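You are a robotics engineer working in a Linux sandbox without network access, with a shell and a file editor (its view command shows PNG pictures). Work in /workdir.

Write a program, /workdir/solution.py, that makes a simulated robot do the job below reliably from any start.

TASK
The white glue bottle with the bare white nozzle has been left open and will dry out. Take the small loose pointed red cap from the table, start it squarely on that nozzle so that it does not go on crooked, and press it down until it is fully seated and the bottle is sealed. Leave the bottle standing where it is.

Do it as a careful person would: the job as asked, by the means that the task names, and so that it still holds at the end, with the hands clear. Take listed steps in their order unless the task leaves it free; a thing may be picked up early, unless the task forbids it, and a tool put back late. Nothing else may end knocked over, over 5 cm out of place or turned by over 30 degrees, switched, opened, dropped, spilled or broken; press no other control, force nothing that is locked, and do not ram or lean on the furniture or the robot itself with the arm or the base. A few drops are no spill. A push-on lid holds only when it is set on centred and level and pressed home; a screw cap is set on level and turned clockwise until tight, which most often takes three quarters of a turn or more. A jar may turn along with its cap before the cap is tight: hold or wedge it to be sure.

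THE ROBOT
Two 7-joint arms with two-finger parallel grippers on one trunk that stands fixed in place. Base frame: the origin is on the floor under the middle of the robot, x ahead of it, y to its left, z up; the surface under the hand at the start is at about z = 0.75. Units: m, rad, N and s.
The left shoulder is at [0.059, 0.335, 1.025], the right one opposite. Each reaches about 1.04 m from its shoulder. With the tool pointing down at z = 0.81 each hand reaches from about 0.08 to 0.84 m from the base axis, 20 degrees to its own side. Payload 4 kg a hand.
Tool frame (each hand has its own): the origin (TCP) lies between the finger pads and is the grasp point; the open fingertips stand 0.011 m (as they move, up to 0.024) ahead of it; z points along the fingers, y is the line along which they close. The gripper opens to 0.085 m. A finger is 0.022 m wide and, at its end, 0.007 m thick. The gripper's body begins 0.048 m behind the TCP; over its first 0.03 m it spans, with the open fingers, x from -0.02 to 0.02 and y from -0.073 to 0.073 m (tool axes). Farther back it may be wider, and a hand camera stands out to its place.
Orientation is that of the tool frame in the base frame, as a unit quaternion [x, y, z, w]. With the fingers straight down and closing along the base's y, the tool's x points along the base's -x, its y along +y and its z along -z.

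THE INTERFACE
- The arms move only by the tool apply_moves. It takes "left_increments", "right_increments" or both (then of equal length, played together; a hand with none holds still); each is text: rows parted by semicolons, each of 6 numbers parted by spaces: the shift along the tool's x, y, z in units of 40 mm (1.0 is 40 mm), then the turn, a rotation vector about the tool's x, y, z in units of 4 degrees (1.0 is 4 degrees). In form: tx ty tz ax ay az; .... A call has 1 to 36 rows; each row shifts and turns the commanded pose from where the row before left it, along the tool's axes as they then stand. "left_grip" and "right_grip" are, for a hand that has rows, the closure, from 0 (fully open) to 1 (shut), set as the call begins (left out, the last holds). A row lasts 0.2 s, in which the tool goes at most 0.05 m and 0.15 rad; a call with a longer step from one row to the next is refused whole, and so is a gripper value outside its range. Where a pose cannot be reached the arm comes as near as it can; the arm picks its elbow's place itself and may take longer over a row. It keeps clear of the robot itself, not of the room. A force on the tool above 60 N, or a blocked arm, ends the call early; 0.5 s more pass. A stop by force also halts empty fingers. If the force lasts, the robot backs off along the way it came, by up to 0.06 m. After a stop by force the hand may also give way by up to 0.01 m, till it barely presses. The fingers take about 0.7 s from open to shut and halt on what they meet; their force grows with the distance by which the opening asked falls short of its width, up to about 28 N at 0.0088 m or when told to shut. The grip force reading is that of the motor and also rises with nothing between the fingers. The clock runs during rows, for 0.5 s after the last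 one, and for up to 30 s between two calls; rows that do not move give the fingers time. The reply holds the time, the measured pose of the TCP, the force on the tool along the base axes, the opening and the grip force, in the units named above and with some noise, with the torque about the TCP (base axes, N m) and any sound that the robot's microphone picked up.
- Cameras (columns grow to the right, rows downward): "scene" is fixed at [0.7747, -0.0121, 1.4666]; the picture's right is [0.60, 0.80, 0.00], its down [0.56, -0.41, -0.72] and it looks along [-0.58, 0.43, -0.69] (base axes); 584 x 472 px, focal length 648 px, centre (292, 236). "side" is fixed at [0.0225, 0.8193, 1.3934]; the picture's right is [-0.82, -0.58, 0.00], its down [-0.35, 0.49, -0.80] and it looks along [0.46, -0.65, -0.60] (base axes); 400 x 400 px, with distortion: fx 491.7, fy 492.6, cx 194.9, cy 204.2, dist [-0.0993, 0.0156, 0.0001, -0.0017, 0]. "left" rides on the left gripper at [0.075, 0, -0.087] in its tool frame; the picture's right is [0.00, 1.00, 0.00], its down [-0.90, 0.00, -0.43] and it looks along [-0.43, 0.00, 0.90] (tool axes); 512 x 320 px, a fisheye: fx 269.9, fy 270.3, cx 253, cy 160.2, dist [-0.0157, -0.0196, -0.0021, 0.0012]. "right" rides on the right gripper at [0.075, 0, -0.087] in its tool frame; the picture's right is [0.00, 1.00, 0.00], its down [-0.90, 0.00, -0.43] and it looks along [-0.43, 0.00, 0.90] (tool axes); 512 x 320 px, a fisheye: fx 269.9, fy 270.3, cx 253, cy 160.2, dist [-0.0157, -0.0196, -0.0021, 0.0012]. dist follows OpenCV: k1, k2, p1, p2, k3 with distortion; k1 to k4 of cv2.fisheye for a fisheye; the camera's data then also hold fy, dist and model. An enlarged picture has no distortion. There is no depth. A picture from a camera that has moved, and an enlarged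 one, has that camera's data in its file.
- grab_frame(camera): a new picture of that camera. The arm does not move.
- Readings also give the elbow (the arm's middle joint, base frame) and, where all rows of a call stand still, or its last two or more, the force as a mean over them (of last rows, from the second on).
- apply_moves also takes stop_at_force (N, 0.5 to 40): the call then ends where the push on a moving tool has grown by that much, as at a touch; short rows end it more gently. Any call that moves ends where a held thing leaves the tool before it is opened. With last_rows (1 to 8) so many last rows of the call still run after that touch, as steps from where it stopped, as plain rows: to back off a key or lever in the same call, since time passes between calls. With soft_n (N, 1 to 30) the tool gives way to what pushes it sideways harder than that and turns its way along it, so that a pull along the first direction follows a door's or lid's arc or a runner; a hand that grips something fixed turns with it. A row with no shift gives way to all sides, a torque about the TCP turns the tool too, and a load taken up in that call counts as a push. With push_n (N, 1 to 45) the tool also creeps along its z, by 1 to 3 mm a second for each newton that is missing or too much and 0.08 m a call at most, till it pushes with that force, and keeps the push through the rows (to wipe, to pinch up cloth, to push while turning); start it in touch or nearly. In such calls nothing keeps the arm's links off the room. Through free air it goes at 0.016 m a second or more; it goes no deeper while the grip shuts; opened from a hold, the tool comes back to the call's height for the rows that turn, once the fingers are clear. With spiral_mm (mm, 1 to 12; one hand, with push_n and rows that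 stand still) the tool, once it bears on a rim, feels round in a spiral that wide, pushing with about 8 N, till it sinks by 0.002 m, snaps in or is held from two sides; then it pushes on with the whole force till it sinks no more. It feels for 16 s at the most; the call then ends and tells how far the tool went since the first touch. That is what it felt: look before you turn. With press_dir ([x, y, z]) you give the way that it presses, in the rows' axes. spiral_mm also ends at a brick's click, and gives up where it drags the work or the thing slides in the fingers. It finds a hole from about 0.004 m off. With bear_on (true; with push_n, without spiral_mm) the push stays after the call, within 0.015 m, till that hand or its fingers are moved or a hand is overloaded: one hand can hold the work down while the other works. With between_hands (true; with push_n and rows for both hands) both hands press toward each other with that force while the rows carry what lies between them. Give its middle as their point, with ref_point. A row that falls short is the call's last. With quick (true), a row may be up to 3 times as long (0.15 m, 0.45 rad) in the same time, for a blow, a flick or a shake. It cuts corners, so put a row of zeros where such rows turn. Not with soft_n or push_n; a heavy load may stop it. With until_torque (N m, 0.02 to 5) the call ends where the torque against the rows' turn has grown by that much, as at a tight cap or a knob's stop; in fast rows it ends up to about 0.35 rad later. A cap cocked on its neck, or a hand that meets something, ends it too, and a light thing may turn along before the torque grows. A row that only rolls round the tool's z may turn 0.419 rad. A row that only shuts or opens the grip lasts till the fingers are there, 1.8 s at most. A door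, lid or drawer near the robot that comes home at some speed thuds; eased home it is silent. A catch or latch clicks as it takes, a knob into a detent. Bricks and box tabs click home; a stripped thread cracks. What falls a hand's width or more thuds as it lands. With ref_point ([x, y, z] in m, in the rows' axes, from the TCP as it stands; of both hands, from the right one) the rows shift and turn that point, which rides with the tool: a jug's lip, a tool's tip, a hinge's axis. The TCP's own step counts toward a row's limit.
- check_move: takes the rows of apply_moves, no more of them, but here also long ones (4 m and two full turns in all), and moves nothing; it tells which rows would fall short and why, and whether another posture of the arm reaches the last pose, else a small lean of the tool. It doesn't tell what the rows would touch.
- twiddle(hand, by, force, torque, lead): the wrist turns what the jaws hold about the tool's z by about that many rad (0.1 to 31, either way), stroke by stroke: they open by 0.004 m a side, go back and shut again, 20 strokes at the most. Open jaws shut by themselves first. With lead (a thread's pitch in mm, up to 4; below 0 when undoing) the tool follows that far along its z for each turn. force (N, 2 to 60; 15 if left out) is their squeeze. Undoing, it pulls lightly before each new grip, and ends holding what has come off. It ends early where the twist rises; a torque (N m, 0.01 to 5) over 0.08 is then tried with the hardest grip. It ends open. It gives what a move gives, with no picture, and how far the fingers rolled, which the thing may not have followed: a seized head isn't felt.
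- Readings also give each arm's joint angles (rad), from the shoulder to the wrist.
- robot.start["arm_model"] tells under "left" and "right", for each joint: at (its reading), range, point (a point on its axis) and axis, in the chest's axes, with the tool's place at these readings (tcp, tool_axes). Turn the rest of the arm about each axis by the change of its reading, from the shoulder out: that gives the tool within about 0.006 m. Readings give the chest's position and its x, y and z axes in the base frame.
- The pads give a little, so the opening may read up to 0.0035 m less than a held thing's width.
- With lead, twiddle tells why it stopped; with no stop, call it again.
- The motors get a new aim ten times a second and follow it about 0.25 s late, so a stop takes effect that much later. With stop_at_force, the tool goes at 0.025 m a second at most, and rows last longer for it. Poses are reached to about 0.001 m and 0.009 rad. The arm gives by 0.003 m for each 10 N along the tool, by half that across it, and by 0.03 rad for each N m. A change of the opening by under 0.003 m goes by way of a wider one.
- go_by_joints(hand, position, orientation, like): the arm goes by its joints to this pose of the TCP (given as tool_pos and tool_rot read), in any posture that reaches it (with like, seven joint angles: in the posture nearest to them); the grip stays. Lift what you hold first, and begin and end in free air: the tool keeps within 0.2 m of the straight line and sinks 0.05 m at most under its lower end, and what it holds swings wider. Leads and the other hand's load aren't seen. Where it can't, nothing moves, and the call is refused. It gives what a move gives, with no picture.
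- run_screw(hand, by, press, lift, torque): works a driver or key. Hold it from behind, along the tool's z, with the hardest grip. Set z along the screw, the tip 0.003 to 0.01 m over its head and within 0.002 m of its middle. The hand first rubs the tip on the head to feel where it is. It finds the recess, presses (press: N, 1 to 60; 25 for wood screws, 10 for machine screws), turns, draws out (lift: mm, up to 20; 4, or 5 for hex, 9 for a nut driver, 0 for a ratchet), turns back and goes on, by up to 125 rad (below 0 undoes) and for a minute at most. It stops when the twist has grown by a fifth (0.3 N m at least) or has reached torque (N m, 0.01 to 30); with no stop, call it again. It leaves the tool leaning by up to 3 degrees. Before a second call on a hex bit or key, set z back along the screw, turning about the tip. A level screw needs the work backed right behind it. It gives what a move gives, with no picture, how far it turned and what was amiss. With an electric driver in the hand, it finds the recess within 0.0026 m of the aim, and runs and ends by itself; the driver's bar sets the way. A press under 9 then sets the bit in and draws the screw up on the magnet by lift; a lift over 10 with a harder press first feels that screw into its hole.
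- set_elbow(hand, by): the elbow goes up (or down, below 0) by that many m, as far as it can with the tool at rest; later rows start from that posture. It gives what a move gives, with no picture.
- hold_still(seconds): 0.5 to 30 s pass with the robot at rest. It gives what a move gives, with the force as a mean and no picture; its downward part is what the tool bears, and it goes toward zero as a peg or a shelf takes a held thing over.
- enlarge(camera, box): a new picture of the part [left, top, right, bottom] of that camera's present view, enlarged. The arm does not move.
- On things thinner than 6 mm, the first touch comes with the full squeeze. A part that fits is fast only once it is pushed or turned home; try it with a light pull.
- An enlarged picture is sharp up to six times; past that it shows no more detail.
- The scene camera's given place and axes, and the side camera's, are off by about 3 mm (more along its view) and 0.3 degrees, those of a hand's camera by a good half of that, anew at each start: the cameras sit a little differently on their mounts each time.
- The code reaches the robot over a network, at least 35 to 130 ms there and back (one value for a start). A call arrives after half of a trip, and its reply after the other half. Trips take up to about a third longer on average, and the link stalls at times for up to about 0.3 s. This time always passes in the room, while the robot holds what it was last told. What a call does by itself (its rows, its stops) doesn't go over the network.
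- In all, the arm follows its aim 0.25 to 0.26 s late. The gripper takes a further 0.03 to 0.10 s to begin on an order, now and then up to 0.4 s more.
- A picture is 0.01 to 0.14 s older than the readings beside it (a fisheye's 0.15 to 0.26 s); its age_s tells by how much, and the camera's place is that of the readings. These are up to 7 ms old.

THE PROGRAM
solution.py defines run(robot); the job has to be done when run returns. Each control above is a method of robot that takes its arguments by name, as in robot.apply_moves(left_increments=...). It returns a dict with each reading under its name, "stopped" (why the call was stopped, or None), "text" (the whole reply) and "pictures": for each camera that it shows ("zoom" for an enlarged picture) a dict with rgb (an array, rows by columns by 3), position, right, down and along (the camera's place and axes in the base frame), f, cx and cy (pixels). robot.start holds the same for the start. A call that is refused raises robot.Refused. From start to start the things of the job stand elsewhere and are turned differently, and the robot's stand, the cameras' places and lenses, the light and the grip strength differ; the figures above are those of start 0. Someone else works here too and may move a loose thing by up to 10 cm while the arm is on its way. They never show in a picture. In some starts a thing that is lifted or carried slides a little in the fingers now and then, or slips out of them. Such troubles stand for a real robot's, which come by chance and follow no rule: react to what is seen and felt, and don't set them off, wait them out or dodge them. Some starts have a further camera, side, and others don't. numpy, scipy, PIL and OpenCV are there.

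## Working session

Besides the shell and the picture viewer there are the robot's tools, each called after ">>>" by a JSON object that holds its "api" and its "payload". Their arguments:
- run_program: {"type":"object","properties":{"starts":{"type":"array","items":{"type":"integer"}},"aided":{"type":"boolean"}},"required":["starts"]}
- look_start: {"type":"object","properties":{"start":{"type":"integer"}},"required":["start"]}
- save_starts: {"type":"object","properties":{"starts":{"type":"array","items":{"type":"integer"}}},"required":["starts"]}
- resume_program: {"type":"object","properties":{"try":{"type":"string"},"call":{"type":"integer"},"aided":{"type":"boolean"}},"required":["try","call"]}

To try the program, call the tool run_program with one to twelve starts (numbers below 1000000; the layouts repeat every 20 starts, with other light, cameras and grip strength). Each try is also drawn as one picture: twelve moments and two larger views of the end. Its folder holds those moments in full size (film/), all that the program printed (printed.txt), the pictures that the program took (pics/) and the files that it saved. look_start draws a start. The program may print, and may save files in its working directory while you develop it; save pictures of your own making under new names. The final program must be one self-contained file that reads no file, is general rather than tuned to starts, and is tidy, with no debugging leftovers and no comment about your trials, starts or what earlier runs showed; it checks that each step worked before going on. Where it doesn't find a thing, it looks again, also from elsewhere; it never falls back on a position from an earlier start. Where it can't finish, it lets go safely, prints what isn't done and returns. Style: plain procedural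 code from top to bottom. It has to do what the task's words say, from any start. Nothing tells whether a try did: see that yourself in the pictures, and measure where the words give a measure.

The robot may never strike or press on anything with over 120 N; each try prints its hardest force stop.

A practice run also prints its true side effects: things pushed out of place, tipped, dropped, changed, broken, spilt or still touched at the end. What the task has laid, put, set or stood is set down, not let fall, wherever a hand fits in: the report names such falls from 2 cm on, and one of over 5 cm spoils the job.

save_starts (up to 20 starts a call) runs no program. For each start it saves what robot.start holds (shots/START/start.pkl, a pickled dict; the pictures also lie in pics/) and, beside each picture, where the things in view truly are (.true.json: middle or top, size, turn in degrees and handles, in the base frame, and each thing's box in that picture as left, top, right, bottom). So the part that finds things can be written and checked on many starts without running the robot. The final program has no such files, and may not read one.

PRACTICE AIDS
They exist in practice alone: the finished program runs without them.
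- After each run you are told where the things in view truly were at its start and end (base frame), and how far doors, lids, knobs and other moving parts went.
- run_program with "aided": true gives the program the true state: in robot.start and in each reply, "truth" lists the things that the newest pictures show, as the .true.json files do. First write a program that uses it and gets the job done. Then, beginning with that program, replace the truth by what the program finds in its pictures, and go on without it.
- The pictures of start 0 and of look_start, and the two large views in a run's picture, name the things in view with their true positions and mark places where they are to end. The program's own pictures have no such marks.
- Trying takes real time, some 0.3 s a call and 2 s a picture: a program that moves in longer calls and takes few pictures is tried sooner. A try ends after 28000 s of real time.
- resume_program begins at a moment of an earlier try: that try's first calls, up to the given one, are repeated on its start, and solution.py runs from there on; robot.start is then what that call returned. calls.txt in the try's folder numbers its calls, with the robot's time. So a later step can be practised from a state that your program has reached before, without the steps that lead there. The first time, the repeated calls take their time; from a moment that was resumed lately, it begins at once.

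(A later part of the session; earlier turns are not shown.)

```bash
cd /workdir/dev; wc -l vis.py act.py debug.py inject.py; cat build.sh; cat act.py
```

```text
  328 vis.py
  672 act.py
   69 debug.py
   30 inject.py
 1099 total
cd /workdir; cat dev/vis.py dev/act.py dev/debug.py "$@" > solution.py; python3 -c "import solution"


# ---------------------------------------------------------------- moving

def call(rig, control, **arguments):
    """Use a control of the robot, keeping its readings and whether the cap was heard to snap on or to pop off."""
    reply = getattr(rig["robot"], control)(**arguments)
    rig["now"].update(reply)
    for sound in re.findall("snap|pop", str(reply.get("heard", ""))):
        rig["snapped"] = sound == "snap"
    return reply


def reading(rig, name):
    return np.array(rig["now"][f"{rig['hand']}_{name}"], float)


def tool_pose(rig):
    return reading(rig, "tool_pos"), Rot.from_quat(reading(rig, "tool_rot"))


def holding(rig):
    return 0.006 < reading(rig, "gripper_width") < 0.029 and reading(rig, "grasp_force") > 5


def aimed(yaw, lean):
    """Fingers down, swung out by lean towards the heading yaw, with the camera behind them."""
    return yawed(yaw) * Rot.from_quat([0, 1, 0, 0]) * Rot.from_rotvec([0, -lean, 0])


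def make_rows(start, poses, step, turn_step):
    rows = []
    place, turn = start
    for goal, goal_turn in poses:
        twist = (turn.inv() * goal_turn).as_rotvec()
        count = int(max(np.linalg.norm(goal - place) / step, np.linalg.norm(twist) / turn_step)) + 1
        for i in range(count):
            along = (turn * Rot.from_rotvec(twist * i / count)).inv().apply(goal - place) / count
            rows.append(" ".join(f"{v:.5f}" for v in (*along / 0.04, *np.degrees(twist / count) / 4)))
        place, turn = goal, goal_turn
    return rows


def in_reach(rig, poses):
    rows = make_rows(tool_pose(rig), poses, 0.12, 0.6)
    try:
        reply = rig["robot"].check_move(**{rig["hand"] + "_increments": ";".join(rows)})
    except rig["robot"].Refused:
        return False
    return "fall short" not in reply["text"]


def move(rig, poses, step=0.03, **options):
    """Go through the poses and come to rest. False if a touch, a slip or the reach ended it early."""
    rows = make_rows(tool_pose(rig), poses, step, 0.1) + [STILL] * 2
    for i in range(0, len(rows), 36):
        reply = call(rig, "apply_moves", **{rig["hand"] + "_increments": ";".join(rows[i:i + 36])}, **options)
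        if reply["stopped"] or "out of reach" in reply["text"]:
            call(rig, "hold_still", seconds=0.5)
            return False
    return True


def shift(rig, by, step=0.01, **options):
    place, turn = tool_pose(rig)
    return move(rig, [(place + by, turn)], step, **options)


def settle(rig, place, turn):
    """Go gently to a pose close by, and take out what is left between it and the measured one."""
    for _ in range(4):
        at, facing = tool_pose(rig)
        if np.linalg.norm(at - place) < 0.0007 and (facing.inv() * turn).magnitude() < 0.015:
            break
        if not move(rig, [(place, turn)], 0.005, stop_at_force=4):
            return False
    return True


def rise_to(rig, height):
    """Take the hand straight up till the tool is that high over the table."""
    rise = rig["table"] + height - tool_pose(rig)[0][2]
    if rise > 0.002:
        shift(rig, rise * UP, 0.02)


def set_opening(rig, width):
    hand = rig["hand"]
    call(rig, "apply_moves", **{hand + "_increments": ";".join([STILL] * 5), hand + "_grip": 1 - width / 0.085})


def route(rig, place, turn, long_way):
    """Poses that lead to a pose at a height that clears the bottle, rolling the short or the long way round."""
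    at, facing = tool_pose(rig)
    swing = Rot.align_vectors([turn.apply(UP)], [facing.apply(UP)])[0]
    roll = ((swing * facing).inv() * turn).as_rotvec()[2]
    if long_way:
        roll -= np.copysign(2 * np.pi, roll)
    elif np.linalg.norm((place - at)[:2]) < 0.015 and (facing.inv() * turn).magnitude() < 0.2:
        return [(place, turn)]
    poses = []
    for part in np.linspace(0, 1, 7):
        p = at + part * (place - at)
        r = Rot.from_rotvec(part * swing.as_rotvec()) * facing * yawed(part * roll)
        lowest = (r.apply(HAND[:, :3])[:, 2] - HAND[:, 3]).min()
        poses.append((np.r_[p[:2], max(p[2], rig["table"] + BOTTLE_HEIGHT + 0.025 - lowest)], r))
    return poses + [(place, turn)]


def travel(rig, place, turn, hover=0.0):
    """Go to hover over a pose. False, with no move made, if the arm cannot get there and on down to it."""
    for long_way in (False, True):
        poses = route(rig, place + hover * UP, turn, long_way)
        if in_reach(rig, poses + [(place, turn)]):
            move(rig, poses, 0.025)
            return True
    return False


def shoulder(rig, hand):
    return np.add(rig["now"]["chest position"], rig["robot"].start["arm_model"][hand]["point"][1])


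def outward(rig, hand, place):
    """The heading from a hand's shoulder to a place."""
    way = place - shoulder(rig, hand)
    return np.arctan2(way[1], way[0])


def strain(rig, hand, place, turn):
    """Cost of a pose for an arm: it grows as the arm gets stretched out, folded up, twisted or bent back."""
    fingers = turn.apply(UP)
    span = np.linalg.norm(place - WRIST * fingers - shoulder(rig, hand))
    if not 0.27 < span < 0.735:
        return np.inf
    ahead = unit((place - shoulder(rig, hand)) * [1, 1, 0])
    twist = 1 - np.cross(UP, ahead) @ turn.apply([0, 1, 0])
    bend = np.linalg.norm(fingers[:2]) - fingers @ ahead
    return (max(span - 0.6, 0) / 0.09) ** 4 + (max(0.36 - span, 0) / 0.05) ** 2 + twist + 3 * bend


def bottle_gap(rig, place, turn):
    """Least distance between the bottle and the hand as it comes straight down to a pose."""
    foot, yaw = rig["bottle"]
    balls = yawed(-yaw).apply(place + turn.apply(HAND[:, :3]) - foot) + np.arange(5)[:, None, None] * 0.025 * UP
    return np.min([np.linalg.norm(np.maximum(np.abs(balls) - half, 0), axis=2) - HAND[:, 3] for half in BOTTLE_BOXES])


def use_hand(rig, hand):
    """Make one hand the working one, with the other raised out of its way."""
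    rig["hand"] = "right" if hand == "left" else "left"
    rest = np.array([0.36, np.copysign(0.42, shoulder(rig, rig["hand"])[1]), rig["table"] + 0.38])
    if np.linalg.norm(tool_pose(rig)[0] - rest) > 0.05 and not travel(rig, rest, aimed(0, 0)):
        rise_to(rig, 0.35)
    rig["hand"] = hand


def travel_to_best(rig, options, hover):
    """Hover over the cheapest of the options (cost, hand, place, turn, ...) that is in reach, and return it."""
    options = sorted((option for option in options if np.isfinite(option[0])), key=lambda option: option[0])
    for hand in dict.fromkeys(option[1] for option in options):
        if hand != rig["hand"] or not holding(rig):
            use_hand(rig, hand)
        for option in [option for option in options if option[1] == hand][:14]:
            if travel(rig, option[2], option[3], hover):
                return option
    return None


# ---------------------------------------------------------------- looking

def carried(cam, place, turn):
    """A camera's data after a rigid motion."""
    return {**cam, "position": place + turn.apply(np.array(cam["position"])),
            **{axis: turn.apply(np.array(cam[axis])) for axis in ("right", "down", "along")}}


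def camera_now(rig, name):
    cam = rig["robot"].start["pictures"][name]
    if name not in HANDS:
        return cam
    then, now = rig["robot"].start, rig["now"]
    turn = Rot.from_quat(now[name + "_tool_rot"]) * Rot.from_quat(then[name + "_tool_rot"]).inv()
    return carried(cam, now[name + "_tool_pos"] - turn.apply(then[name + "_tool_pos"]), turn)


def camera_names(rig):
    """The fixed cameras first, then those of the hands."""
    return sorted(rig["robot"].start["pictures"], key=lambda name: name in HANDS)


def frames(rig):
    return [call(rig, "grab_frame", camera=name)["pictures"][name] for name in camera_names(rig)]


def zoom(rig, name, middle, radius):
    """An enlarged picture of a ball of space, or None if the camera does not look there."""
    cam = camera_now(rig, name)
    pixel = project(cam, middle)
    offset = middle - cam["position"]
    if unit(offset) @ cam["along"] < 0.5 or not in_picture(cam, pixel, 8):
        return None
    size = np.array(cam["rgb"].shape[1::-1])
    half = np.clip(radius * cam["f"] / np.linalg.norm(offset), 16, size.min() / 2)
    pixel = np.clip(pixel, half, size - half)
    box = [int(v) for v in (*pixel - half, *pixel + half)]
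    return call(rig, "enlarge", camera=name, box=box)["pictures"]["zoom"]


def lookouts(rig):
    """Yields pictures of the table: first as the hands stand, then with a hand at other places."""
    yield frames(rig)
    for x, y in ((0.45, 0.1), (0.4, 0.45), (0.62, 0.15), (0.45, -0.2), (0.3, 0.2)):
        place = np.array([x, y, rig["table"] + 0.28])
        if travel(rig, place, aimed(outward(rig, rig["hand"], place), 0.15)):
            yield frames(rig)


def confirm_bottle(rig, foot):
    """Check in an enlarged picture that the bottle stands about here; note its place and whether the cap is on."""
    tops = (NOZZLE, SEATED_CAP) if rig["put_back"] is not None and not holding(rig) else (NOZZLE,)
    for name in camera_names(rig):
        view = zoom(rig, name, foot + 0.065 * UP, 0.085)
        if view is None:
            continue
        for top in tops:
            parts = [(top, 30), (COLLAR, 40), (BODY, 70)]
            score, place, yaw = match_bottle([view], foot, 0.016, 0.0016, ALL_YAWS, parts)
            red_top = is_red(view, place + np.outer(np.linspace(0.112, 0.126, 8), UP))
            if score > 0.17 and red_top == (top is SEATED_CAP):
                rig["bottle"], rig["started"] = (place, yaw), red_top
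                return True
    return False


def find_bottle(rig):
    if rig["bottle"] is not None and confirm_bottle(rig, rig["bottle"][0]):
        return True
    for views in lookouts(rig):
        if any(confirm_bottle(rig, foot) for _, foot, _ in bottle_candidates(views, rig["table"])[:3]):
            return True
    return False


def measure_nozzle(rig):
    """The bottle's foot, measured on nozzle and collar with the hand's camera; None if it is not there."""
    foot, yaw = rig["bottle"]
    view = zoom(rig, rig["hand"], foot + 0.108 * UP, 0.034)
    if view is None:
        return None
    parts = [(NOZZLE, 70), (COLLAR, 100)]
    _, foot, _ = match_bottle([view], foot, 0.016, 0.0008, [yaw], parts)
    foot, _, share = fit_pose([view], parts, any_edges, foot, yawed(yaw), [0.004, 0.004, 0.002] + [1e-5] * 3,
                              [0.0015, 0.001, 0.0007, 0.0004, 0.0004])
    if share < 0.55:
        return None
    rig["bottle"] = np.r_[foot[:2], rig["table"]], yaw
    return foot


def fit_cap(view, guess, spread, grip_width=None):
    """Fit the cap's outline, from a guess (mouth, axis), to a red shape. Returns how well it fits, and the cap.

    With grip_width the view is in the tool's frame, and the pads hide the cap's sides.
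    """
    mouth, axis = guess
    turn = Rot.align_vectors([axis], [UP])[0]
    points = mouth + turn.apply(CAP)
    pinched = (points[:, 2] < FINGERTIP + 0.002) & (np.abs(points[:, 0]) < FINGER_HALF_WIDTH + 0.002)
    if grip_width is not None and pinched.any():
        sides = points[pinched, 1]
        middle = (sides.min() + sides.max()) / 2
        points[pinched, 1] = np.clip(sides, middle - grip_width / 2, middle + grip_width / 2)
    mouth, turn, share = fit_pose([view], [(turn.inv().apply(points - mouth), 100)], cap_edges, mouth, turn, spread,
                                  [0.004, 0.003, 0.002, 0.001, 0.0006, 0.0004, 0.0004])
    return share * is_red(view, mouth + turn.apply(0.6 * CAP[::7] + 0.005 * UP)), (mouth, turn.apply(UP))


def resting_fits(rig, name, middle, radius, axes):
    """For each axis the best (share, cap) of a cap that rests so on the table near a place."""
    fits = [(0.0, None)] * len(axes)
    view = zoom(rig, name, middle, radius)
    if view is None:
        return fits
    for pixel in cap_sized_blobs(view, middle):
        for i, axis in enumerate(axes):
            standing = axis[2] > 0.5
            centre = at_height(view, pixel, rig["table"] + (CAP_MIDDLE if standing else 0.0073))
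            fit = fit_cap(view, (centre - CAP_MIDDLE * axis, axis),
                          [0.004, 0.004, 0.003, 0.01, 0.01, 0.01 if standing else 0.3])
            fits[i] = max(fits[i], fit, key=lambda f: f[0])
    return fits


def identify_cap(rig, middle):
    """The cap (mouth, axis) as it stands or lies near a place, judged from up to two cameras; or None."""
    axes = [UP] + [yawed(yaw).apply([0.993, 0, -0.12]) for yaw in HEADINGS[::4]]
    sightings = []
    for name in camera_names(rig):
        fits = resting_fits(rig, name, middle, 0.04, axes)
        if max(share for share, _ in fits) > 0.7:
            sightings.append(fits)
        if len(sightings) == 2:
            break
    if not sightings:
        return None
    shares = np.mean([[share for share, _ in fits] for fits in sightings], 0)
    shares[0] += 0.05
    return max((fits[shares.argmax()] for fits in sightings), key=lambda f: min(f[0], 0.7))[1]


def find_cap(rig):
    for views in lookouts(rig):
        for middle, _ in cap_candidates(views, rig["table"])[:4]:
            cap = identify_cap(rig, middle)
            if cap is not None:
                return cap
    return None


def measure_loose_cap(rig, cap, radius):
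    """The cap on the table measured anew with the hand's camera; None if it no longer rests like that."""
    share, cap = resting_fits(rig, rig["hand"], cap[0] + 0.012 * cap[1], radius, [cap[1]])[0]
    return cap if share > 0.7 else None


def measure_held_cap(rig, taken):
    """The cap (mouth, axis) in the tool's frame, given how it was taken; None if it is not seen in the fingers."""
    if not holding(rig):
        return None
    place, turn = tool_pose(rig)
    middle = taken[0] + CAP_MIDDLE * taken[1]
    view = zoom(rig, rig["hand"], place + turn.apply(middle), 0.033)
    view = carried(view, -turn.inv().apply(place), turn.inv())
    sights = [ray(view, pixel) for pixel in cap_sized_blobs(view, middle)]
    depth = np.linalg.norm(middle - view["position"])
    fits = []
    for slides, pitches, enough in (([0], [0], 0.75), ([-0.008, 0.008], [-0.35, 0, 0.35], 0.55)):
        middles = [middle] + [view["position"] + (depth + slide) * sight for sight in sights for slide in slides]
        axes = [Rot.from_rotvec([0, pitch, 0]).apply(unit(taken[1] * [1, 0, 1] + [0, roll, 0]))
                for pitch in pitches for roll in (-0.14, 0, 0.14)]
        fits += [fit_cap(view, (centre - CAP_MIDDLE * axis, axis), [0.003, 0.002, 0.003, 0.06, 0.1, 0.06],
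                         reading(rig, "gripper_width")) for centre in middles for axis in axes]
        share, cap = max(fits, key=lambda fit: fit[0])
        if share > enough:
            return cap
    return None


def measure_cap_on_bottle(rig):
< truncated lines 358-360 >
...  view = zoom(rig, rig["hand"], foot + 0.113 * UP, 0.036)
    if view is None:
        return None
    _, foot, _ = match_bottle([view], foot, 0.014, 0.0008, [yaw], [(SEATED_CAP, 60), (COLLAR, 100)])
    foot, _, _ = fit_pose([view], [(SEATED_CAP, 1), (COLLAR, 100)], any_edges, foot, yawed(yaw),
                          [0.003, 0.003, 0.002] + [1e-5] * 3, [0.0015, 0.001, 0.0005, 0.0004])
    share, (mouth, axis) = fit_cap(view, (foot + SEAT * UP, UP), [0.0004, 0.0004, 0.004] + [0.1] * 3)
    if share < 0.55:
        return None
    rig["bottle"] = np.r_[foot[:2], rig["table"]], yaw
    return foot, mouth[2] - foot[2] - SEAT, np.arccos(axis[2])


# ---------------------------------------------------------------- the job

def grasp_pose(spot, yaw, lean):
    """Tool pose with the fingertips on both sides of a spot and their lower corners at its height."""
    turn, off_centre = aimed(yaw, lean), 0.005 * np.sin(lean)
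    return spot + (FINGER_HALF_WIDTH - off_centre) * np.sin(lean) * UP - turn.apply([off_centre, 0, FINGERTIP]), turn


def spot_under(rig, cap):
    return np.r_[(cap[0] + 0.009 * cap[1])[:2], rig["table"]]


def crosswise(cap):
    """The heading that has the fingers at the sides of a lying cap and the camera over its point."""
    return np.arctan2(-cap[1][1], -cap[1][0])


def squared_up(held, turn, mouth):
    """The tool pose nearest to a turn that has the held cap upright, with its mouth at a place."""
    turn = Rot.align_vectors([UP], [turn.apply(held[1])])[0] * turn
    return mouth - turn.apply(held[0]), turn


def grasp_options(rig, cap, headings, leans):
    """Ways to take the cap, costed by the arm's strain there and at the nozzle and by the room at the bottle."""
    nozzle = rig["bottle"][0] + (SEAT + 0.045) * UP
    options = []
    for lean in np.radians(leans):
        place, turn = grasp_pose(spot_under(rig, cap), crosswise(cap), lean)
        held = turn.inv().apply(cap[0] - place), turn.inv().apply(cap[1])
        upright = squared_up(held, turn, nozzle)[1]
        for hand in HANDS:
            later = min(strain(rig, hand, *squared_up(held, yawed(yaw) * upright, nozzle)) for yaw in HEADINGS)
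            for yaw in headings:
                place, turn = grasp_pose(spot_under(rig, cap), yaw, lean)
                gap = bottle_gap(rig, place, turn)
                cost = (strain(rig, hand, place, turn) + strain(rig, hand, place + HOVER * UP, turn) + min(later, 20)
                        + (max(0.03 - gap, 0) / 0.01) ** 2 + 3 * abs(lean - 0.25) + 0.5 * (hand != rig["hand"]))
                if gap > 0.004:
                    options.append((cost, hand, place, turn, yaw, lean))
    return options


def ways_to_take(rig, cap):
    """The grasps from which a standing or a lying cap can be brought upright to the nozzle."""
    if cap[1][2] > 0.5:
        return grasp_options(rig, cap, HEADINGS, (10, 20, 30))
    return grasp_options(rig, cap, [crosswise(cap)], (0, 10, 20, 28))


def lift_cap(rig, cap, yaw, lean):
    """Come down on the cap by eye, feel for the table, grip and lift a little. Returns the cap in the tool's frame.

    None if the cap or the bottle is no longer where it was, or if the fingers did not get the cap.
    """
    planned_cap, planned_foot = cap, rig["bottle"][0]
    set_opening(rig, OPENING)
    if not find_bottle(rig) or np.linalg.norm(rig["bottle"][0] - planned_foot) > 0.015:
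        return None
    for radius, height in ((0.05, 0.04), (0.033, 0.006), (0.026, 0.006)):
        cap = measure_loose_cap(rig, cap, radius)
        if cap is None or np.linalg.norm(cap[0] - planned_cap[0]) > 0.022:
            return None
        rolled_on = crosswise(cap) - crosswise(planned_cap) if cap[1][2] < 0.5 else 0.0
        place, turn = grasp_pose(spot_under(rig, cap), yaw + rolled_on, lean)
        if not settle(rig, place + height * UP, turn):
            return None
    move(rig, [(place - 0.008 * UP, turn)], 0.0015, stop_at_force=3)
    if tool_pose(rig)[0][2] > place[2] + 0.005:
        return None
    shift(rig, (0.0016 + 0.0004 * max(reading(rig, "ft_force")[2], 0)) * UP)
    set_opening(rig, 0)
    place, turn = rig["put_back"] = tool_pose(rig)
    if not holding(rig) or not shift(rig, 0.012 * UP):
        return None
    return measure_held_cap(rig, (turn.inv().apply(cap[0] - place), turn.inv().apply(cap[1])))


def pick_cap(rig, cap):
    """Take the cap from the table. Returns it (mouth, axis) in the tool's frame, or None."""
    choice = travel_to_best(rig, ways_to_take(rig, cap), HOVER)
    if choice is None:
        make_room(rig, cap)
        return None
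    return lift_cap(rig, cap, *choice[4:])


def make_room(rig, cap):
    """Move a cap that cannot be brought to the nozzle as it lies to a place and a turn from which it can."""
    options = []
    for cost, hand, place, turn, yaw, lean in grasp_options(rig, cap, HEADINGS, (0, 10, 20, 30)):
        options.append((cost + 40 * (turn.apply([0, 1, 0]) @ cap[1]) ** 2, hand, place, turn, yaw, lean))
    choice = travel_to_best(rig, [option for option in options if option[0] < 20], HOVER)
    if choice is None and not sweep_clear(rig, cap):
        choice = travel_to_best(rig, options, HOVER)
    held = lift_cap(rig, cap, *choice[4:]) if choice is not None else None
    if held is None:
        return
    hand, facing = rig["hand"], tool_pose(rig)[1]
    options = []
    for spot in np.linspace(spot_under(rig, cap), rig["free_spot"], 4):
        for level in (yawed(spin) * facing for spin in HEADINGS[::2]):
            axis = level.apply(held[1])
            later = min((way[0] for way in ways_to_take(rig, (spot - 0.009 * axis + 0.007 * UP, axis))), default=np.inf)
            for lean in (0.0, 0.2, 0.4):
                swing = Rot.align_vectors([aimed(outward(rig, hand, spot), lean).apply(UP)], [level.apply(UP)])[0]
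                turn = swing * level
                place = spot + 0.012 * UP - turn.apply(held[0] + 0.009 * held[1])
                if bottle_gap(rig, place, turn) > 0.01:
                    cost = 2 * later + strain(rig, hand, place + HOVER * UP, turn) + 8 * swing.magnitude() ** 2
                    options.append((cost, hand, place, turn))
    choice = travel_to_best(rig, options, 0.02)
    if choice is not None:
        rig["put_back"] = choice[2:]


def sweep_options(rig, cap, view):
    """Strokes of the shut fingertips that push the cap past the bottle, best onto bare table that is in reach."""
    spot = spot_under(rig, cap)
    options = []
    for heading in HEADINGS:
        way, aside = yawed(heading).apply(np.eye(3)[:2])
        ahead = project(view, spot + np.outer(np.linspace(0.02, SWEEP + 0.02, 8), way))
        cost = 30 * np.mean((1 - sample(view["light"], ahead)) * in_picture(view, ahead))
        cost += 3 * (1 - way @ unit(rig["free_spot"] - spot))
        for offset, quarters, lean in product((-0.008, 0, 0.008), range(4), np.radians([10, 20, 30])):
            place, turn = grasp_pose(spot + offset * aside - RUN_UP * way, heading + quarters * np.pi / 2, lean)
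            stroke = (RUN_UP + SWEEP) * way
            gap = min(bottle_gap(rig, place + part * stroke, turn) for part in np.linspace(0, 1, 5))
            if gap > 0.003:
                for hand in HANDS:
                    effort = sum(strain(rig, hand, place + by, turn) for by in (HOVER * UP, stroke))
                    tight = (max(0.012 - gap, 0) / 0.003) ** 2 + 200 * abs(offset)
                    options.append((cost + effort + tight, hand, place, turn, stroke))
    return options


def sweep_clear(rig, cap):
    """Push a cap that lies too close to the bottle for the fingers out into the open. False if out of reach."""
    choice = travel_to_best(rig, sweep_options(rig, cap, edge_map(frames(rig)[0], 1)), HOVER)
    if choice is None:
        return False
    place, turn, stroke = choice[2:]
    seen = measure_loose_cap(rig, cap, 0.05)
    if seen is not None and np.linalg.norm(seen[0] - cap[0]) < 0.022:
        place = place + spot_under(rig, seen) - spot_under(rig, cap) + 0.004 * UP
        set_opening(rig, 0)
        if settle(rig, place + HOVER * UP, turn) and settle(rig, place, turn):
            shift(rig, stroke, 0.004, stop_at_force=4)
        rise_to(rig, 0.19)
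    return True


def line_up(rig, taken, held):
    """Hold the cap upright just over the nozzle. Returns the cap in the hand and the bottle's foot, or None."""
    mouth = rig["bottle"][0] + SEAT * UP
    upright = squared_up(held, tool_pose(rig)[1], mouth)[1]
    poses = [squared_up(held, yawed(yaw) * upright, mouth) for yaw in HEADINGS]
    options = [(strain(rig, rig["hand"], place + 0.045 * UP, turn) + 0.5 * (turn * upright.inv()).magnitude(),
                rig["hand"], place, turn) for place, turn in poses]
    if travel_to_best(rig, options, 0.045) is None:
        return None
    for _ in range(6):
        held = measure_held_cap(rig, taken)
        foot = measure_nozzle(rig) if held is not None else None
        if foot is None:
            return None
        place, turn = tool_pose(rig)
        mouth = foot + (BOTTLE_HEIGHT + 0.011) * UP
        lean = np.degrees(np.arccos(turn.apply(held[1])[2]))
        if np.linalg.norm((place + turn.apply(held[0]) - mouth) * [1, 1, 0.2]) < 0.0014 and lean < 8:
            return held, foot
        pose = squared_up(held, turn, mouth)
        settle(rig, *(pose if lean > 4 and in_reach(rig, [pose]) else (mouth - turn.apply(held[0]), turn)))
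    return None


def lower_onto_nozzle(rig, taken, held, foot):
    """Lower the cap over the nozzle till it bears. False if it bears on the nozzle's tip, or not at all."""
    turn = tool_pose(rig)[1]
    for height, step in ((0.016, 0.003), (0.006, 0.002), (-0.01, 0.0012)):
        if not move(rig, [(foot + (SEAT + height) * UP - turn.apply(held[0]), turn)], step, stop_at_force=3):
            place, turn = tool_pose(rig)
            if (place + turn.apply(held[0]) - foot)[2] > SEAT + 0.008:
                held = measure_held_cap(rig, taken)
            if held is None or not holding(rig):
                return False
            return (place + turn.apply(held[0]) - foot)[2] < BOTTLE_HEIGHT - 0.007
    return False


def start_on_nozzle(rig, taken):
    """Bring the cap to the nozzle and set it on, loose, so that it settles squarely."""
    held = taken
    for _ in range(3):
        lined_up = line_up(rig, taken, held)
        if lined_up is not None and lower_onto_nozzle(rig, taken, *lined_up):
            set_opening(rig, OPENING)
            return True
        rise_to(rig, 0.19)
        held = measure_held_cap(rig, taken)
        if held is None or not find_bottle(rig):
            break
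    return False


def let_go(rig):
    """Set a cap that is still held down on the table, open the hand and raise it."""
    if holding(rig) and rig["put_back"] is not None:
        place, turn = rig["put_back"]
        for _ in range(8):
            if bottle_gap(rig, place, turn) < 0.003:
                place = place + 0.015 * unit((place - rig["bottle"][0]) * [1, 1, 0])
        if np.linalg.norm(tool_pose(rig)[0] - place) < 0.02 or travel(rig, place, turn, 0.02):
            move(rig, [(place - 0.012 * UP, turn)], 0.002, stop_at_force=3)
    set_opening(rig, OPENING)
    rise_to(rig, 0.19)


def pressing_pose(top, yaw, lean):
    """Tool pose with the middle of the shut fingertips at a place."""
    turn = aimed(yaw, lean)
    return top - turn.apply([0, 0, FINGERTIP]), turn


def press_home(rig, top, yaw, lean, force):
    """Press straight down on the cap's top with the shut fingertips."""
    place, turn = pressing_pose(top, yaw, lean)
    set_opening(rig, 0)
    if settle(rig, place + 0.015 * UP, turn) and settle(rig, place + 0.005 * UP, turn):
        move(rig, [(place - (0.006 + 0.0004 * force) * UP, turn)], 0.0008, stop_at_force=force)


def straighten(rig, foot, yaw, lean):
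    """Pinch a cap that sits crooked on the nozzle, so that it settles anew."""
    place, turn = grasp_pose(foot + GRIP_HEIGHT * UP, yaw, lean)
    if settle(rig, place + 0.03 * UP, turn) and settle(rig, place, turn):
        set_opening(rig, 0)
        set_opening(rig, OPENING)


def seat_cap(rig):
    """Press the cap that is on the nozzle home. True once it was heard and seen to be seated."""
    facing = tool_pose(rig)[1]
    options = []
    for hand in HANDS:
        for lean in np.radians([0, 4, 8, 14, 20]):
            for yaw in HEADINGS:
                place, turn = pressing_pose(rig["bottle"][0] + CAP_TOP * UP, yaw, lean)
                cost = strain(rig, hand, place + 0.02 * UP, turn) + 200 * lean ** 2 + 2 * (hand != rig["hand"])
                options.append((cost + min((turn * facing.inv()).magnitude(), 0.5), hand, place, turn, yaw, lean))
    rise_to(rig, 0.18)
    choice = travel_to_best(rig, options, 0.02)
    if choice is None:
        return False
    pressed = False
    for force in (20, 26, 32, 32):
        seen = measure_cap_on_bottle(rig)
        if seen is None:
            return False
        foot, gap, lean = seen
        square = gap < 0.005 and lean < np.radians(8)
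        if pressed and rig["snapped"] and square and gap < 0.003:
            return True
        if square:
            press_home(rig, foot + (CAP_TOP + gap) * UP, *choice[4:], force)
            pressed = True
        else:
            straighten(rig, foot, *choice[4:])
        rise_to(rig, choice[2][2] + 0.02 - rig["table"])
        set_opening(rig, OPENING)
    return False


def cap_the_bottle(rig):
    """Do the job, starting anew from what is seen after each mishap. Returns what is not done, or None."""
    misses = 0
    for _ in range(16):
        if not find_bottle(rig):
            return "the glue bottle was not found standing on the table"
        if not rig["started"]:
            rig["snapped"] = False
            cap = find_cap(rig)
            misses = misses + 1 if cap is None else 0
            if misses == 2:
                return "the red cap was not found, so the bottle is still open"
            if cap is not None and rig["free_spot"] is None:
                rig["free_spot"] = spot_under(rig, cap)
            taken = pick_cap(rig, cap) if cap is not None else None
            if taken is None or not start_on_nozzle(rig, taken):
                let_go(rig)
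                continue
        if seat_cap(rig):
            return None
    return "the cap is on the nozzle but not surely seated" if rig["started"] else "the cap is not on the nozzle"


def run(robot):
    rig = {"robot": robot, "now": dict(robot.start), "hand": "left", "table": TABLE_Z, "bottle": None,
           "free_spot": None, "put_back": None, "started": False, "snapped": False}
    try:
        problem = cap_the_bottle(rig)
    except robot.Refused as refusal:
        problem = f"the cap is not seated, since the robot refused a call ({refusal})"
    let_go(rig)
    rise_to(rig, 0.26)
    print("The cap is seated and the bottle is sealed." if problem is None else f"Not done: {problem}.")
```

```bash
cd /workdir/dev; cat vis.py
```

```text
"""Seal the open glue bottle: take the red cap from the table, start it squarely on the nozzle, press it home.

Bottle and cap are found by fitting their outlines in the pictures. After a mishap the job begins again from
what is then seen.
"""
import re
from itertools import product

import cv2
import numpy as np
from scipy.ndimage import map_coordinates, maximum_filter
from scipy.spatial.transform import Rotation as Rot

UP = np.array([0.0, 0.0, 1.0])
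TABLE_Z = 0.75

# Shapes in mm. Round parts: (radius, height). Body: (half width, half depth, corner radius, height).
CAP_PROFILE = [(8.1, 0.0), (8.3, 2.2), (7.2, 12.7), (4.85, 22.3), (2.7, 25.0)]
NOZZLE_PROFILE = [(5.9, 108.5), (4.4, 117.8), (1.8, 128.6)]
COLLAR_PROFILE = [(13.4, 95.5), (13.9, 105.1), (13.2, 108.4)]
BODY_PROFILE = [(26.5, 13, 6, 0), (28.5, 15, 7, 3), (28.5, 15, 7, 76), (26.5, 14, 7, 84), (21, 11.5, 7, 90)]


def unit(v):
    return v / (np.linalg.norm(v, axis=-1, keepdims=True) + 1e-12)


def solid(profile):
    """Surface points (m) of a convex part given by its cross-sections."""
    angle = (np.arange(48) + 0.5) * np.pi / 24
    c, s = np.cos(angle), np.sin(angle)
    rings = []
    for section in profile:
        a, b, r, h = section if len(section) == 4 else (section[0],) * 3 + (section[1],)
        rings.append(np.c_[np.sign(c) * (a - r) + r * c, np.sign(s) * (b - r) + r * s, np.full(48, h)])
    return np.vstack(rings) / 1000


CAP, NOZZLE, COLLAR, BODY = (solid(p) for p in (CAP_PROFILE, NOZZLE_PROFILE, COLLAR_PROFILE, BODY_PROFILE))
BOTTLE = [(NOZZLE, 10), (COLLAR, 16), (BODY, 40)]  # parts, and how many outline points each gets
BOTTLE_HEIGHT = 0.129
BOTTLE_BOXES = [(0.0285, 0.015, 0.09), (0.014, 0.014, 0.109), (0.005, 0.005, BOTTLE_HEIGHT)]
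CAP_MIDDLE = 0.0105  # of its outline, from the mouth
SEAT = 0.1086  # height of the seated cap's mouth over the bottle's foot
SEATED_CAP = CAP + SEAT * UP
CAP_TOP = SEAT + 0.025
GRIP_HEIGHT = SEAT + 0.005  # of the fingertips' lower corners at the cap, clear of the collar

# The hand, in the tool's frame.
HANDS = ("left", "right")
FINGERTIP = 0.024
FINGER_HALF_WIDTH = 0.011
WRIST = 0.31
HAND = np.array([(x, side * y, z, r) for side in (-1, 1) for x, y, z, r in [  # balls: middle and radius
    (0, 0.026, 0.013, 0.012), (0, 0.032, -0.01, 0.016), (0, 0.042, -0.035, 0.02), (0, 0.045, -0.06, 0.022),
    (0, 0, -0.09, 0.045), (0, 0, -0.14, 0.05), (0, 0, -0.2, 0.05), (0, 0, -0.27, 0.05),
    (0.078, 0, -0.1, 0.028), (0.06, 0.025, -0.17, 0.03), (-0.045, 0, -0.11, 0.028)]])

OPENING = 0.036
HOVER = 0.14
RUN_UP, SWEEP = 0.03, 0.05  # of a push, before and past the cap's middle
STILL = "0 0 0 0 0 0"
HEADINGS = np.arange(-18, 18) * np.pi / 18
ALL_YAWS = np.arange(12) * np.pi / 12


# ---------------------------------------------------------------- pictures

def project(cam, points):
    """Pixels of points given in the base frame."""
    d = np.asarray(points, float) - cam["position"]
    x, y, z = d @ cam["right"], d @ cam["down"], d @ cam["along"]
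    if cam.get("model") == "fisheye":
        k = cam["dist"]
        r = np.hypot(x, y) + 1e-12
        t = np.minimum(np.arctan2(r, z), 1.5)
        scale = t * np.polyval([k[3], k[2], k[1], k[0], 1], t * t) / r
        a, b = x * scale, y * scale
    else:
        a, b = x / np.maximum(z, 1e-3), y / np.maximum(z, 1e-3)
        if cam.get("dist") is not None:
            k = cam["dist"]
            r2 = np.minimum(a * a + b * b, 1.0)
            scale = np.polyval([k[4], k[1], k[0], 1], r2)
            a, b = (a * scale + 2 * k[2] * a * b + k[3] * (r2 + 2 * a * a),
                    b * scale + 2 * k[3] * a * b + k[2] * (r2 + 2 * b * b))
    return np.stack([cam["cx"] + cam["f"] * a - 0.5, cam["cy"] + cam.get("fy", cam["f"]) * b - 0.5], -1)


def ray(cam, pixels):
    """Unit viewing directions of pixels, in the base frame."""
    xy = (np.reshape(pixels, (-1, 1, 2)) + 0.5 - [cam["cx"], cam["cy"]]) / [cam["f"], cam.get("fy", cam["f"])]
    if cam.get("dist") is not None:
        undistort = cv2.fisheye.undistortPoints if cam.get("model") == "fisheye" else cv2.undistortPoints
        xy = undistort(xy, np.eye(3), np.asarray(cam["dist"], float))
    xy = xy.reshape(-1, 2)
    rays = unit(cam["along"] + xy[:, :1] * cam["right"] + xy[:, 1:] * cam["down"])
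    return rays.reshape(np.shape(pixels)[:-1] + (3,))


def at_height(cam, pixels, z):
    d = ray(cam, pixels)
    return cam["position"] + d * ((z - cam["position"][2]) / np.minimum(d[..., 2:], -1e-3))


def in_picture(cam, pixels, margin=2):
    height, width = cam["rgb"].shape[:2]
    u, v = pixels[..., 0], pixels[..., 1]
    return (u >= margin) & (v >= margin) & (u < width - 1 - margin) & (v < height - 1 - margin)


def sample(image, pixels):
    return map_coordinates(image, [pixels[..., 1], pixels[..., 0]], order=1, mode="nearest")


def redness(rgb):
    r, g, b = np.moveaxis(cv2.GaussianBlur(rgb.astype(np.float32), (0, 0), 0.7), 2, 0)
    rest = np.maximum(g, 0.8 * b)
    return (r - rest) / (r + rest + 12)


def is_red(cam, points):
    """Whether most of these places look red."""
    if "redness" not in cam:
        cam["redness"] = redness(cam["rgb"])
    return bool((sample(cam["redness"], project(cam, points)) > 0.12).mean() > 0.7)


def trace(points, pixels, count):
    """Evenly spaced points along a closed polygon, with their outward normals in the picture."""
    side = np.roll(pixels, -1, 0) - pixels
    length = np.linalg.norm(side, axis=1) + 1e-9
    ends = np.cumsum(length)
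    s = (np.arange(count) + 0.5) * ends[-1] / count
    i = np.searchsorted(ends, s)
    part = ((s - ends[i] + length[i]) / length[i])[:, None]
    normals = np.c_[side[i, 1], -side[i, 0]] / length[i, None]
    return points[i] + part * (np.roll(points, -1, 0)[i] - points[i]), normals


def outlines(cam, place, turn, parts):
    """Outline points (own frame) and normals of convex parts; an earlier part hides the later ones."""
    points, normals, covers = [], [], []
    for shape, count in parts:
        pixels = project(cam, place + turn.apply(shape))
        hull = cv2.convexHull(pixels.astype(np.float32), returnPoints=False)[:, 0]
        edge, normal = trace(shape[hull], pixels[hull], count)
        seen = project(cam, place + turn.apply(edge))
        free = np.ones(count, bool)
        for corners in covers:
            side = np.roll(corners, -1, 0) - corners
            offset = seen[:, None] - corners
            free &= (offset[..., 0] * side[:, 1] - offset[..., 1] * side[:, 0] > 0).any(1)
        covers.append(pixels[hull])
        points.append(edge[free])
        normals.append(normal[free])
    return np.vstack(points), np.vstack(normals)


def cap_edges(cam, pixels, normals, steps):
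    """Strength of a red-inside, lighter-outside edge at steps along the normals."""
    if "red" not in cam:
        green = cv2.GaussianBlur(cam["rgb"][..., 1].astype(np.float32), (0, 0), 0.7)
        cam["red"] = 0.5 * np.clip(redness(cam["rgb"]), 0, 0.2) - 0.03 * green ** 0.8
    line = pixels[:, None] + steps[:, None] * normals[:, None]
    return sample(cam["red"], line - normals[:, None]) - sample(cam["red"], line + normals[:, None])


def any_edges(cam, pixels, normals, steps):
    """Strength of an edge of any kind at steps along the normals."""
    if "soft" not in cam:
        cam["soft"] = cv2.GaussianBlur(np.sqrt(cam["rgb"].astype(np.float32) / 255), (0, 0), 0.8)
    line = pixels[:, None] + steps[:, None] * normals[:, None]
    change = [sample(c, line - normals[:, None]) - sample(c, line + normals[:, None])
              for c in np.moveaxis(cam["soft"], 2, 0)]
    return 6 * np.linalg.norm(change, axis=0)


def fit_pose(views, parts, edges, place, turn, spread, reaches):
    """Pull the outlines of parts onto the edges in the views.

    spread tells how far the pose may stray (m along, then rad about, the base axes); reaches are the
    search widths (m) of the rounds. Returns the pose and the share of the outline that lies on an edge.
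    """
    spread = np.asarray(spread, float)
    x = np.zeros(6)

    def pose(x):
        return place + x[:3] * spread[:3], Rot.from_rotvec(x[3:] * spread[3:]) * turn

    def misses(x, found):
        p, r = pose(x)
        return np.concatenate([((project(cam, p + r.apply(points)) * normals).sum(1) - aim) * size
                               for cam, points, normals, aim, size, _ in found])

    for reach in reaches:
        p, r = pose(x)
        found = []
        for cam in views:
            size = np.linalg.norm(p + r.apply(parts[0][0].mean(0)) - cam["position"]) / cam["f"]
            points, normals = outlines(cam, p, r, parts)
            pixels = project(cam, p + r.apply(points))
            width = max(reach / size, 2.5)
            steps = np.arange(-width, width + 0.1, 0.25)
            strength = edges(cam, pixels, normals, steps)
            best = (strength * (1 - 0.5 * (steps / width) ** 2)).argmax(1)
            weight = np.clip(strength[np.arange(len(best)), best] / 0.12, 0, 1) * in_picture(cam, pixels)
            weight *= (best > 0) & (best < len(steps) - 1)
            found.append((cam, points, normals, (pixels * normals).sum(1) + steps[best], size, weight))
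        weight = np.concatenate([f[5] for f in found])
        noise = np.concatenate([np.full(len(f[5]), max(reach / 3, f[4])) for f in found])
        for _ in range(3):
            miss = misses(x, found) / noise
            slope = np.stack([(misses(x + 1e-3 * e, found) / noise - miss) * 1e3 for e in np.eye(6)], 1)
            trust = 0.3 * weight / (1 + miss ** 2)
            x = x - np.linalg.solve((slope.T * trust) @ slope + np.eye(6), (slope.T * trust) @ miss + x)
    return *pose(x), float((weight * (np.abs(misses(x, found)) < 1.5 * noise)).mean())


def yawed(yaw):
    return Rot.from_rotvec([0, 0, yaw])


def edge_map(cam, shrink):
    """The view made smaller, with its edge directions (as doubled angles; faint edges count nearly in full)."""
    if ("edges", shrink) not in cam:
        height, width = cam["rgb"].shape[:2]
        rgb = cv2.resize(cam["rgb"][:height - height % shrink, :width - width % shrink], None,
                         fx=1 / shrink, fy=1 / shrink, interpolation=cv2.INTER_AREA)
        image = cv2.GaussianBlur(np.sqrt(rgb.astype(np.float32) * 255), (0, 0), 0.7)
        gx, gy = cv2.Sobel(image, -1, 1, 0) / 8, cv2.Sobel(image, -1, 0, 1) / 8
        xx, yy, xy = (gx * gx).mean(2), (gy * gy).mean(2), (gx * gy).mean(2)
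        scale = np.sqrt(xx + yy + 1e-3) * (np.sqrt(cv2.GaussianBlur(xx + yy, (0, 0), 2.5)) + 1.0)
        light = cv2.blur(rgb.min(2), (5, 5)).astype(np.float32)
        cam["edges", shrink] = {
            **cam, **{key: cam[key] / shrink for key in ("f", "fy", "cx", "cy") if key in cam}, "rgb": rgb,
            "cos": cv2.GaussianBlur((xx - yy) / scale, (0, 0), 0.8),
            "sin": cv2.GaussianBlur(2 * xy / scale, (0, 0), 0.8),
            "light": np.clip(light / (0.35 * np.percentile(light, 90) + 1), 0, 1)}
    return cam["edges", shrink]


def match_bottle(views, middle, half, step, yaws, parts=BOTTLE):
    """Best score, foot and turn of a standing bottle within a square, by how well edges follow its outline."""
    line = np.arange(-half, half + step / 2, step)
    shifts = np.stack([*np.meshgrid(line, line), np.zeros((len(line),) * 2)], -1).reshape(-1, 3)
    total = np.zeros((len(yaws), len(line), len(line)))
    for view in views:
        size = np.linalg.norm(middle + 0.08 * UP - view["position"]) / view["f"]
        cam = edge_map(view, int(np.clip(round(0.45 * step / size), 1, 8)))
        inner = project(cam, middle + shifts[:, None] + np.outer([0.06, 0.085, 0.1], UP))
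        likely = (sample(cam["light"], inner) * in_picture(cam, inner, 0)).mean(1)
        if likely.max() < 0.6:
            continue
        for k, yaw in enumerate(yaws):
            points, normals = outlines(cam, middle, yawed(yaw), parts)
            pixels = np.rint(project(cam, middle + yawed(yaw).apply(points) + shifts[:, None])).astype(int)
            seen = in_picture(cam, pixels)
            u, v = pixels[..., 0] * seen, pixels[..., 1] * seen
            nx, ny = normals.T
            match = cam["cos"][v, u] * (nx * nx - ny * ny) + cam["sin"][v, u] * 2 * nx * ny
            score = ((np.minimum(match, 0.8) * seen).mean(1) * likely).reshape(len(line), -1)
            if len(views) > 1:
                score = 0.2 * score + 0.8 * maximum_filter(score, 3)
            total[k] += np.maximum(score - 0.1, 0) ** 1.5
    k, i = divmod(total.argmax(), len(shifts))
    return float(total.max()), middle + shifts[i], yaws[k]


def bottle_candidates(views, table_z):
    """Likely (score, foot, turn) of a standing bottle anywhere near the robot, the best first."""
    rough = [match_bottle(views, np.array([x, y, table_z]), 0.042, 0.006, np.arange(6) * np.pi / 6)
             for x in np.arange(0.22, 0.95, 0.09) for y in np.arange(-0.54, 0.82, 0.09)]
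    rough.sort(key=lambda r: -r[0])
    fine = [match_bottle(views, foot, 0.012, 0.003, ALL_YAWS) for _, foot, _ in rough[:15]]
    found = []
    for entry in sorted(fine, key=lambda r: -r[0]):
        if all(np.linalg.norm(entry[1] - other[1]) > 0.025 for other in found):
            found.append(entry)
    return found


def red_blobs(cam):
    """Red patches of a picture: (pixels, mean lightness around the patch)."""
    count, labels, stats, _ = cv2.connectedComponentsWithStats((redness(cam["rgb"]) > 0.22).astype(np.uint8))
    light = cam["rgb"].min(2).astype(np.float32)
    light /= np.percentile(light, 90)
    blobs = []
    for i in np.flatnonzero(stats[:, cv2.CC_STAT_AREA] >= 8):
        if i == 0:
            continue
        x, y, w, h, area = stats[i]
        pad = int(0.6 * np.sqrt(area)) + 3
        window = np.s_[max(y - pad, 0):y + h + pad, max(x - pad, 0):x + w + pad]
        mask = labels[window] == i
        gap = cv2.distanceTransform((~mask).astype(np.uint8), cv2.DIST_L2, 3)
        ring = light[window][(gap > pad / 2) & (gap <= pad)]
        if len(ring):
            blobs.append((np.argwhere(mask)[:, ::-1] + [window[1].start, window[0].start], float((ring > 0.4).mean())))
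    return blobs


def cap_sized_blobs(cam, place):
    """Middles (pixels) of the red patches that are about as large as the cap would be at a place."""
    area = np.pi * (0.009 * cam["f"] / np.linalg.norm(place - cam["position"])) ** 2
    return [pixels.mean(0) for pixels, _ in red_blobs(cam) if 0.4 < len(pixels) / area < 2.6]


def cap_candidates(views, table_z):
    """Middles of red things of the cap's size that lie on the light table, the likeliest first."""
    sightings = []
    for cam in views:
        for pixels, on_table in red_blobs(cam):
            place = at_height(cam, pixels.mean(0), table_z + 0.01)
            if not (0.1 < place[0] < 1.1 and -0.75 < place[1] < 1.0):
                continue
            size = len(pixels) / cv2.contourArea(cv2.convexHull(
                project(cam, place - 0.01 * UP + CAP).astype(np.float32)))
            if 0.25 < size < 2.0 and on_table > 0.25:
                sightings.append((place, on_table ** 2 * np.exp(-2 * np.log(size) ** 2)))
    found = []
    while sightings:
        seed = max(sightings, key=lambda s: s[1])[0]
        near = [s for s in sightings if np.linalg.norm(s[0] - seed) < 0.025]
        sightings = [s for s in sightings if np.linalg.norm(s[0] - seed) >= 0.025]
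        weights = [s[1] for s in near]
        found.append((np.average([s[0] for s in near], 0, weights), sum(weights)))
    return sorted(found, key=lambda f: -f[1])
```

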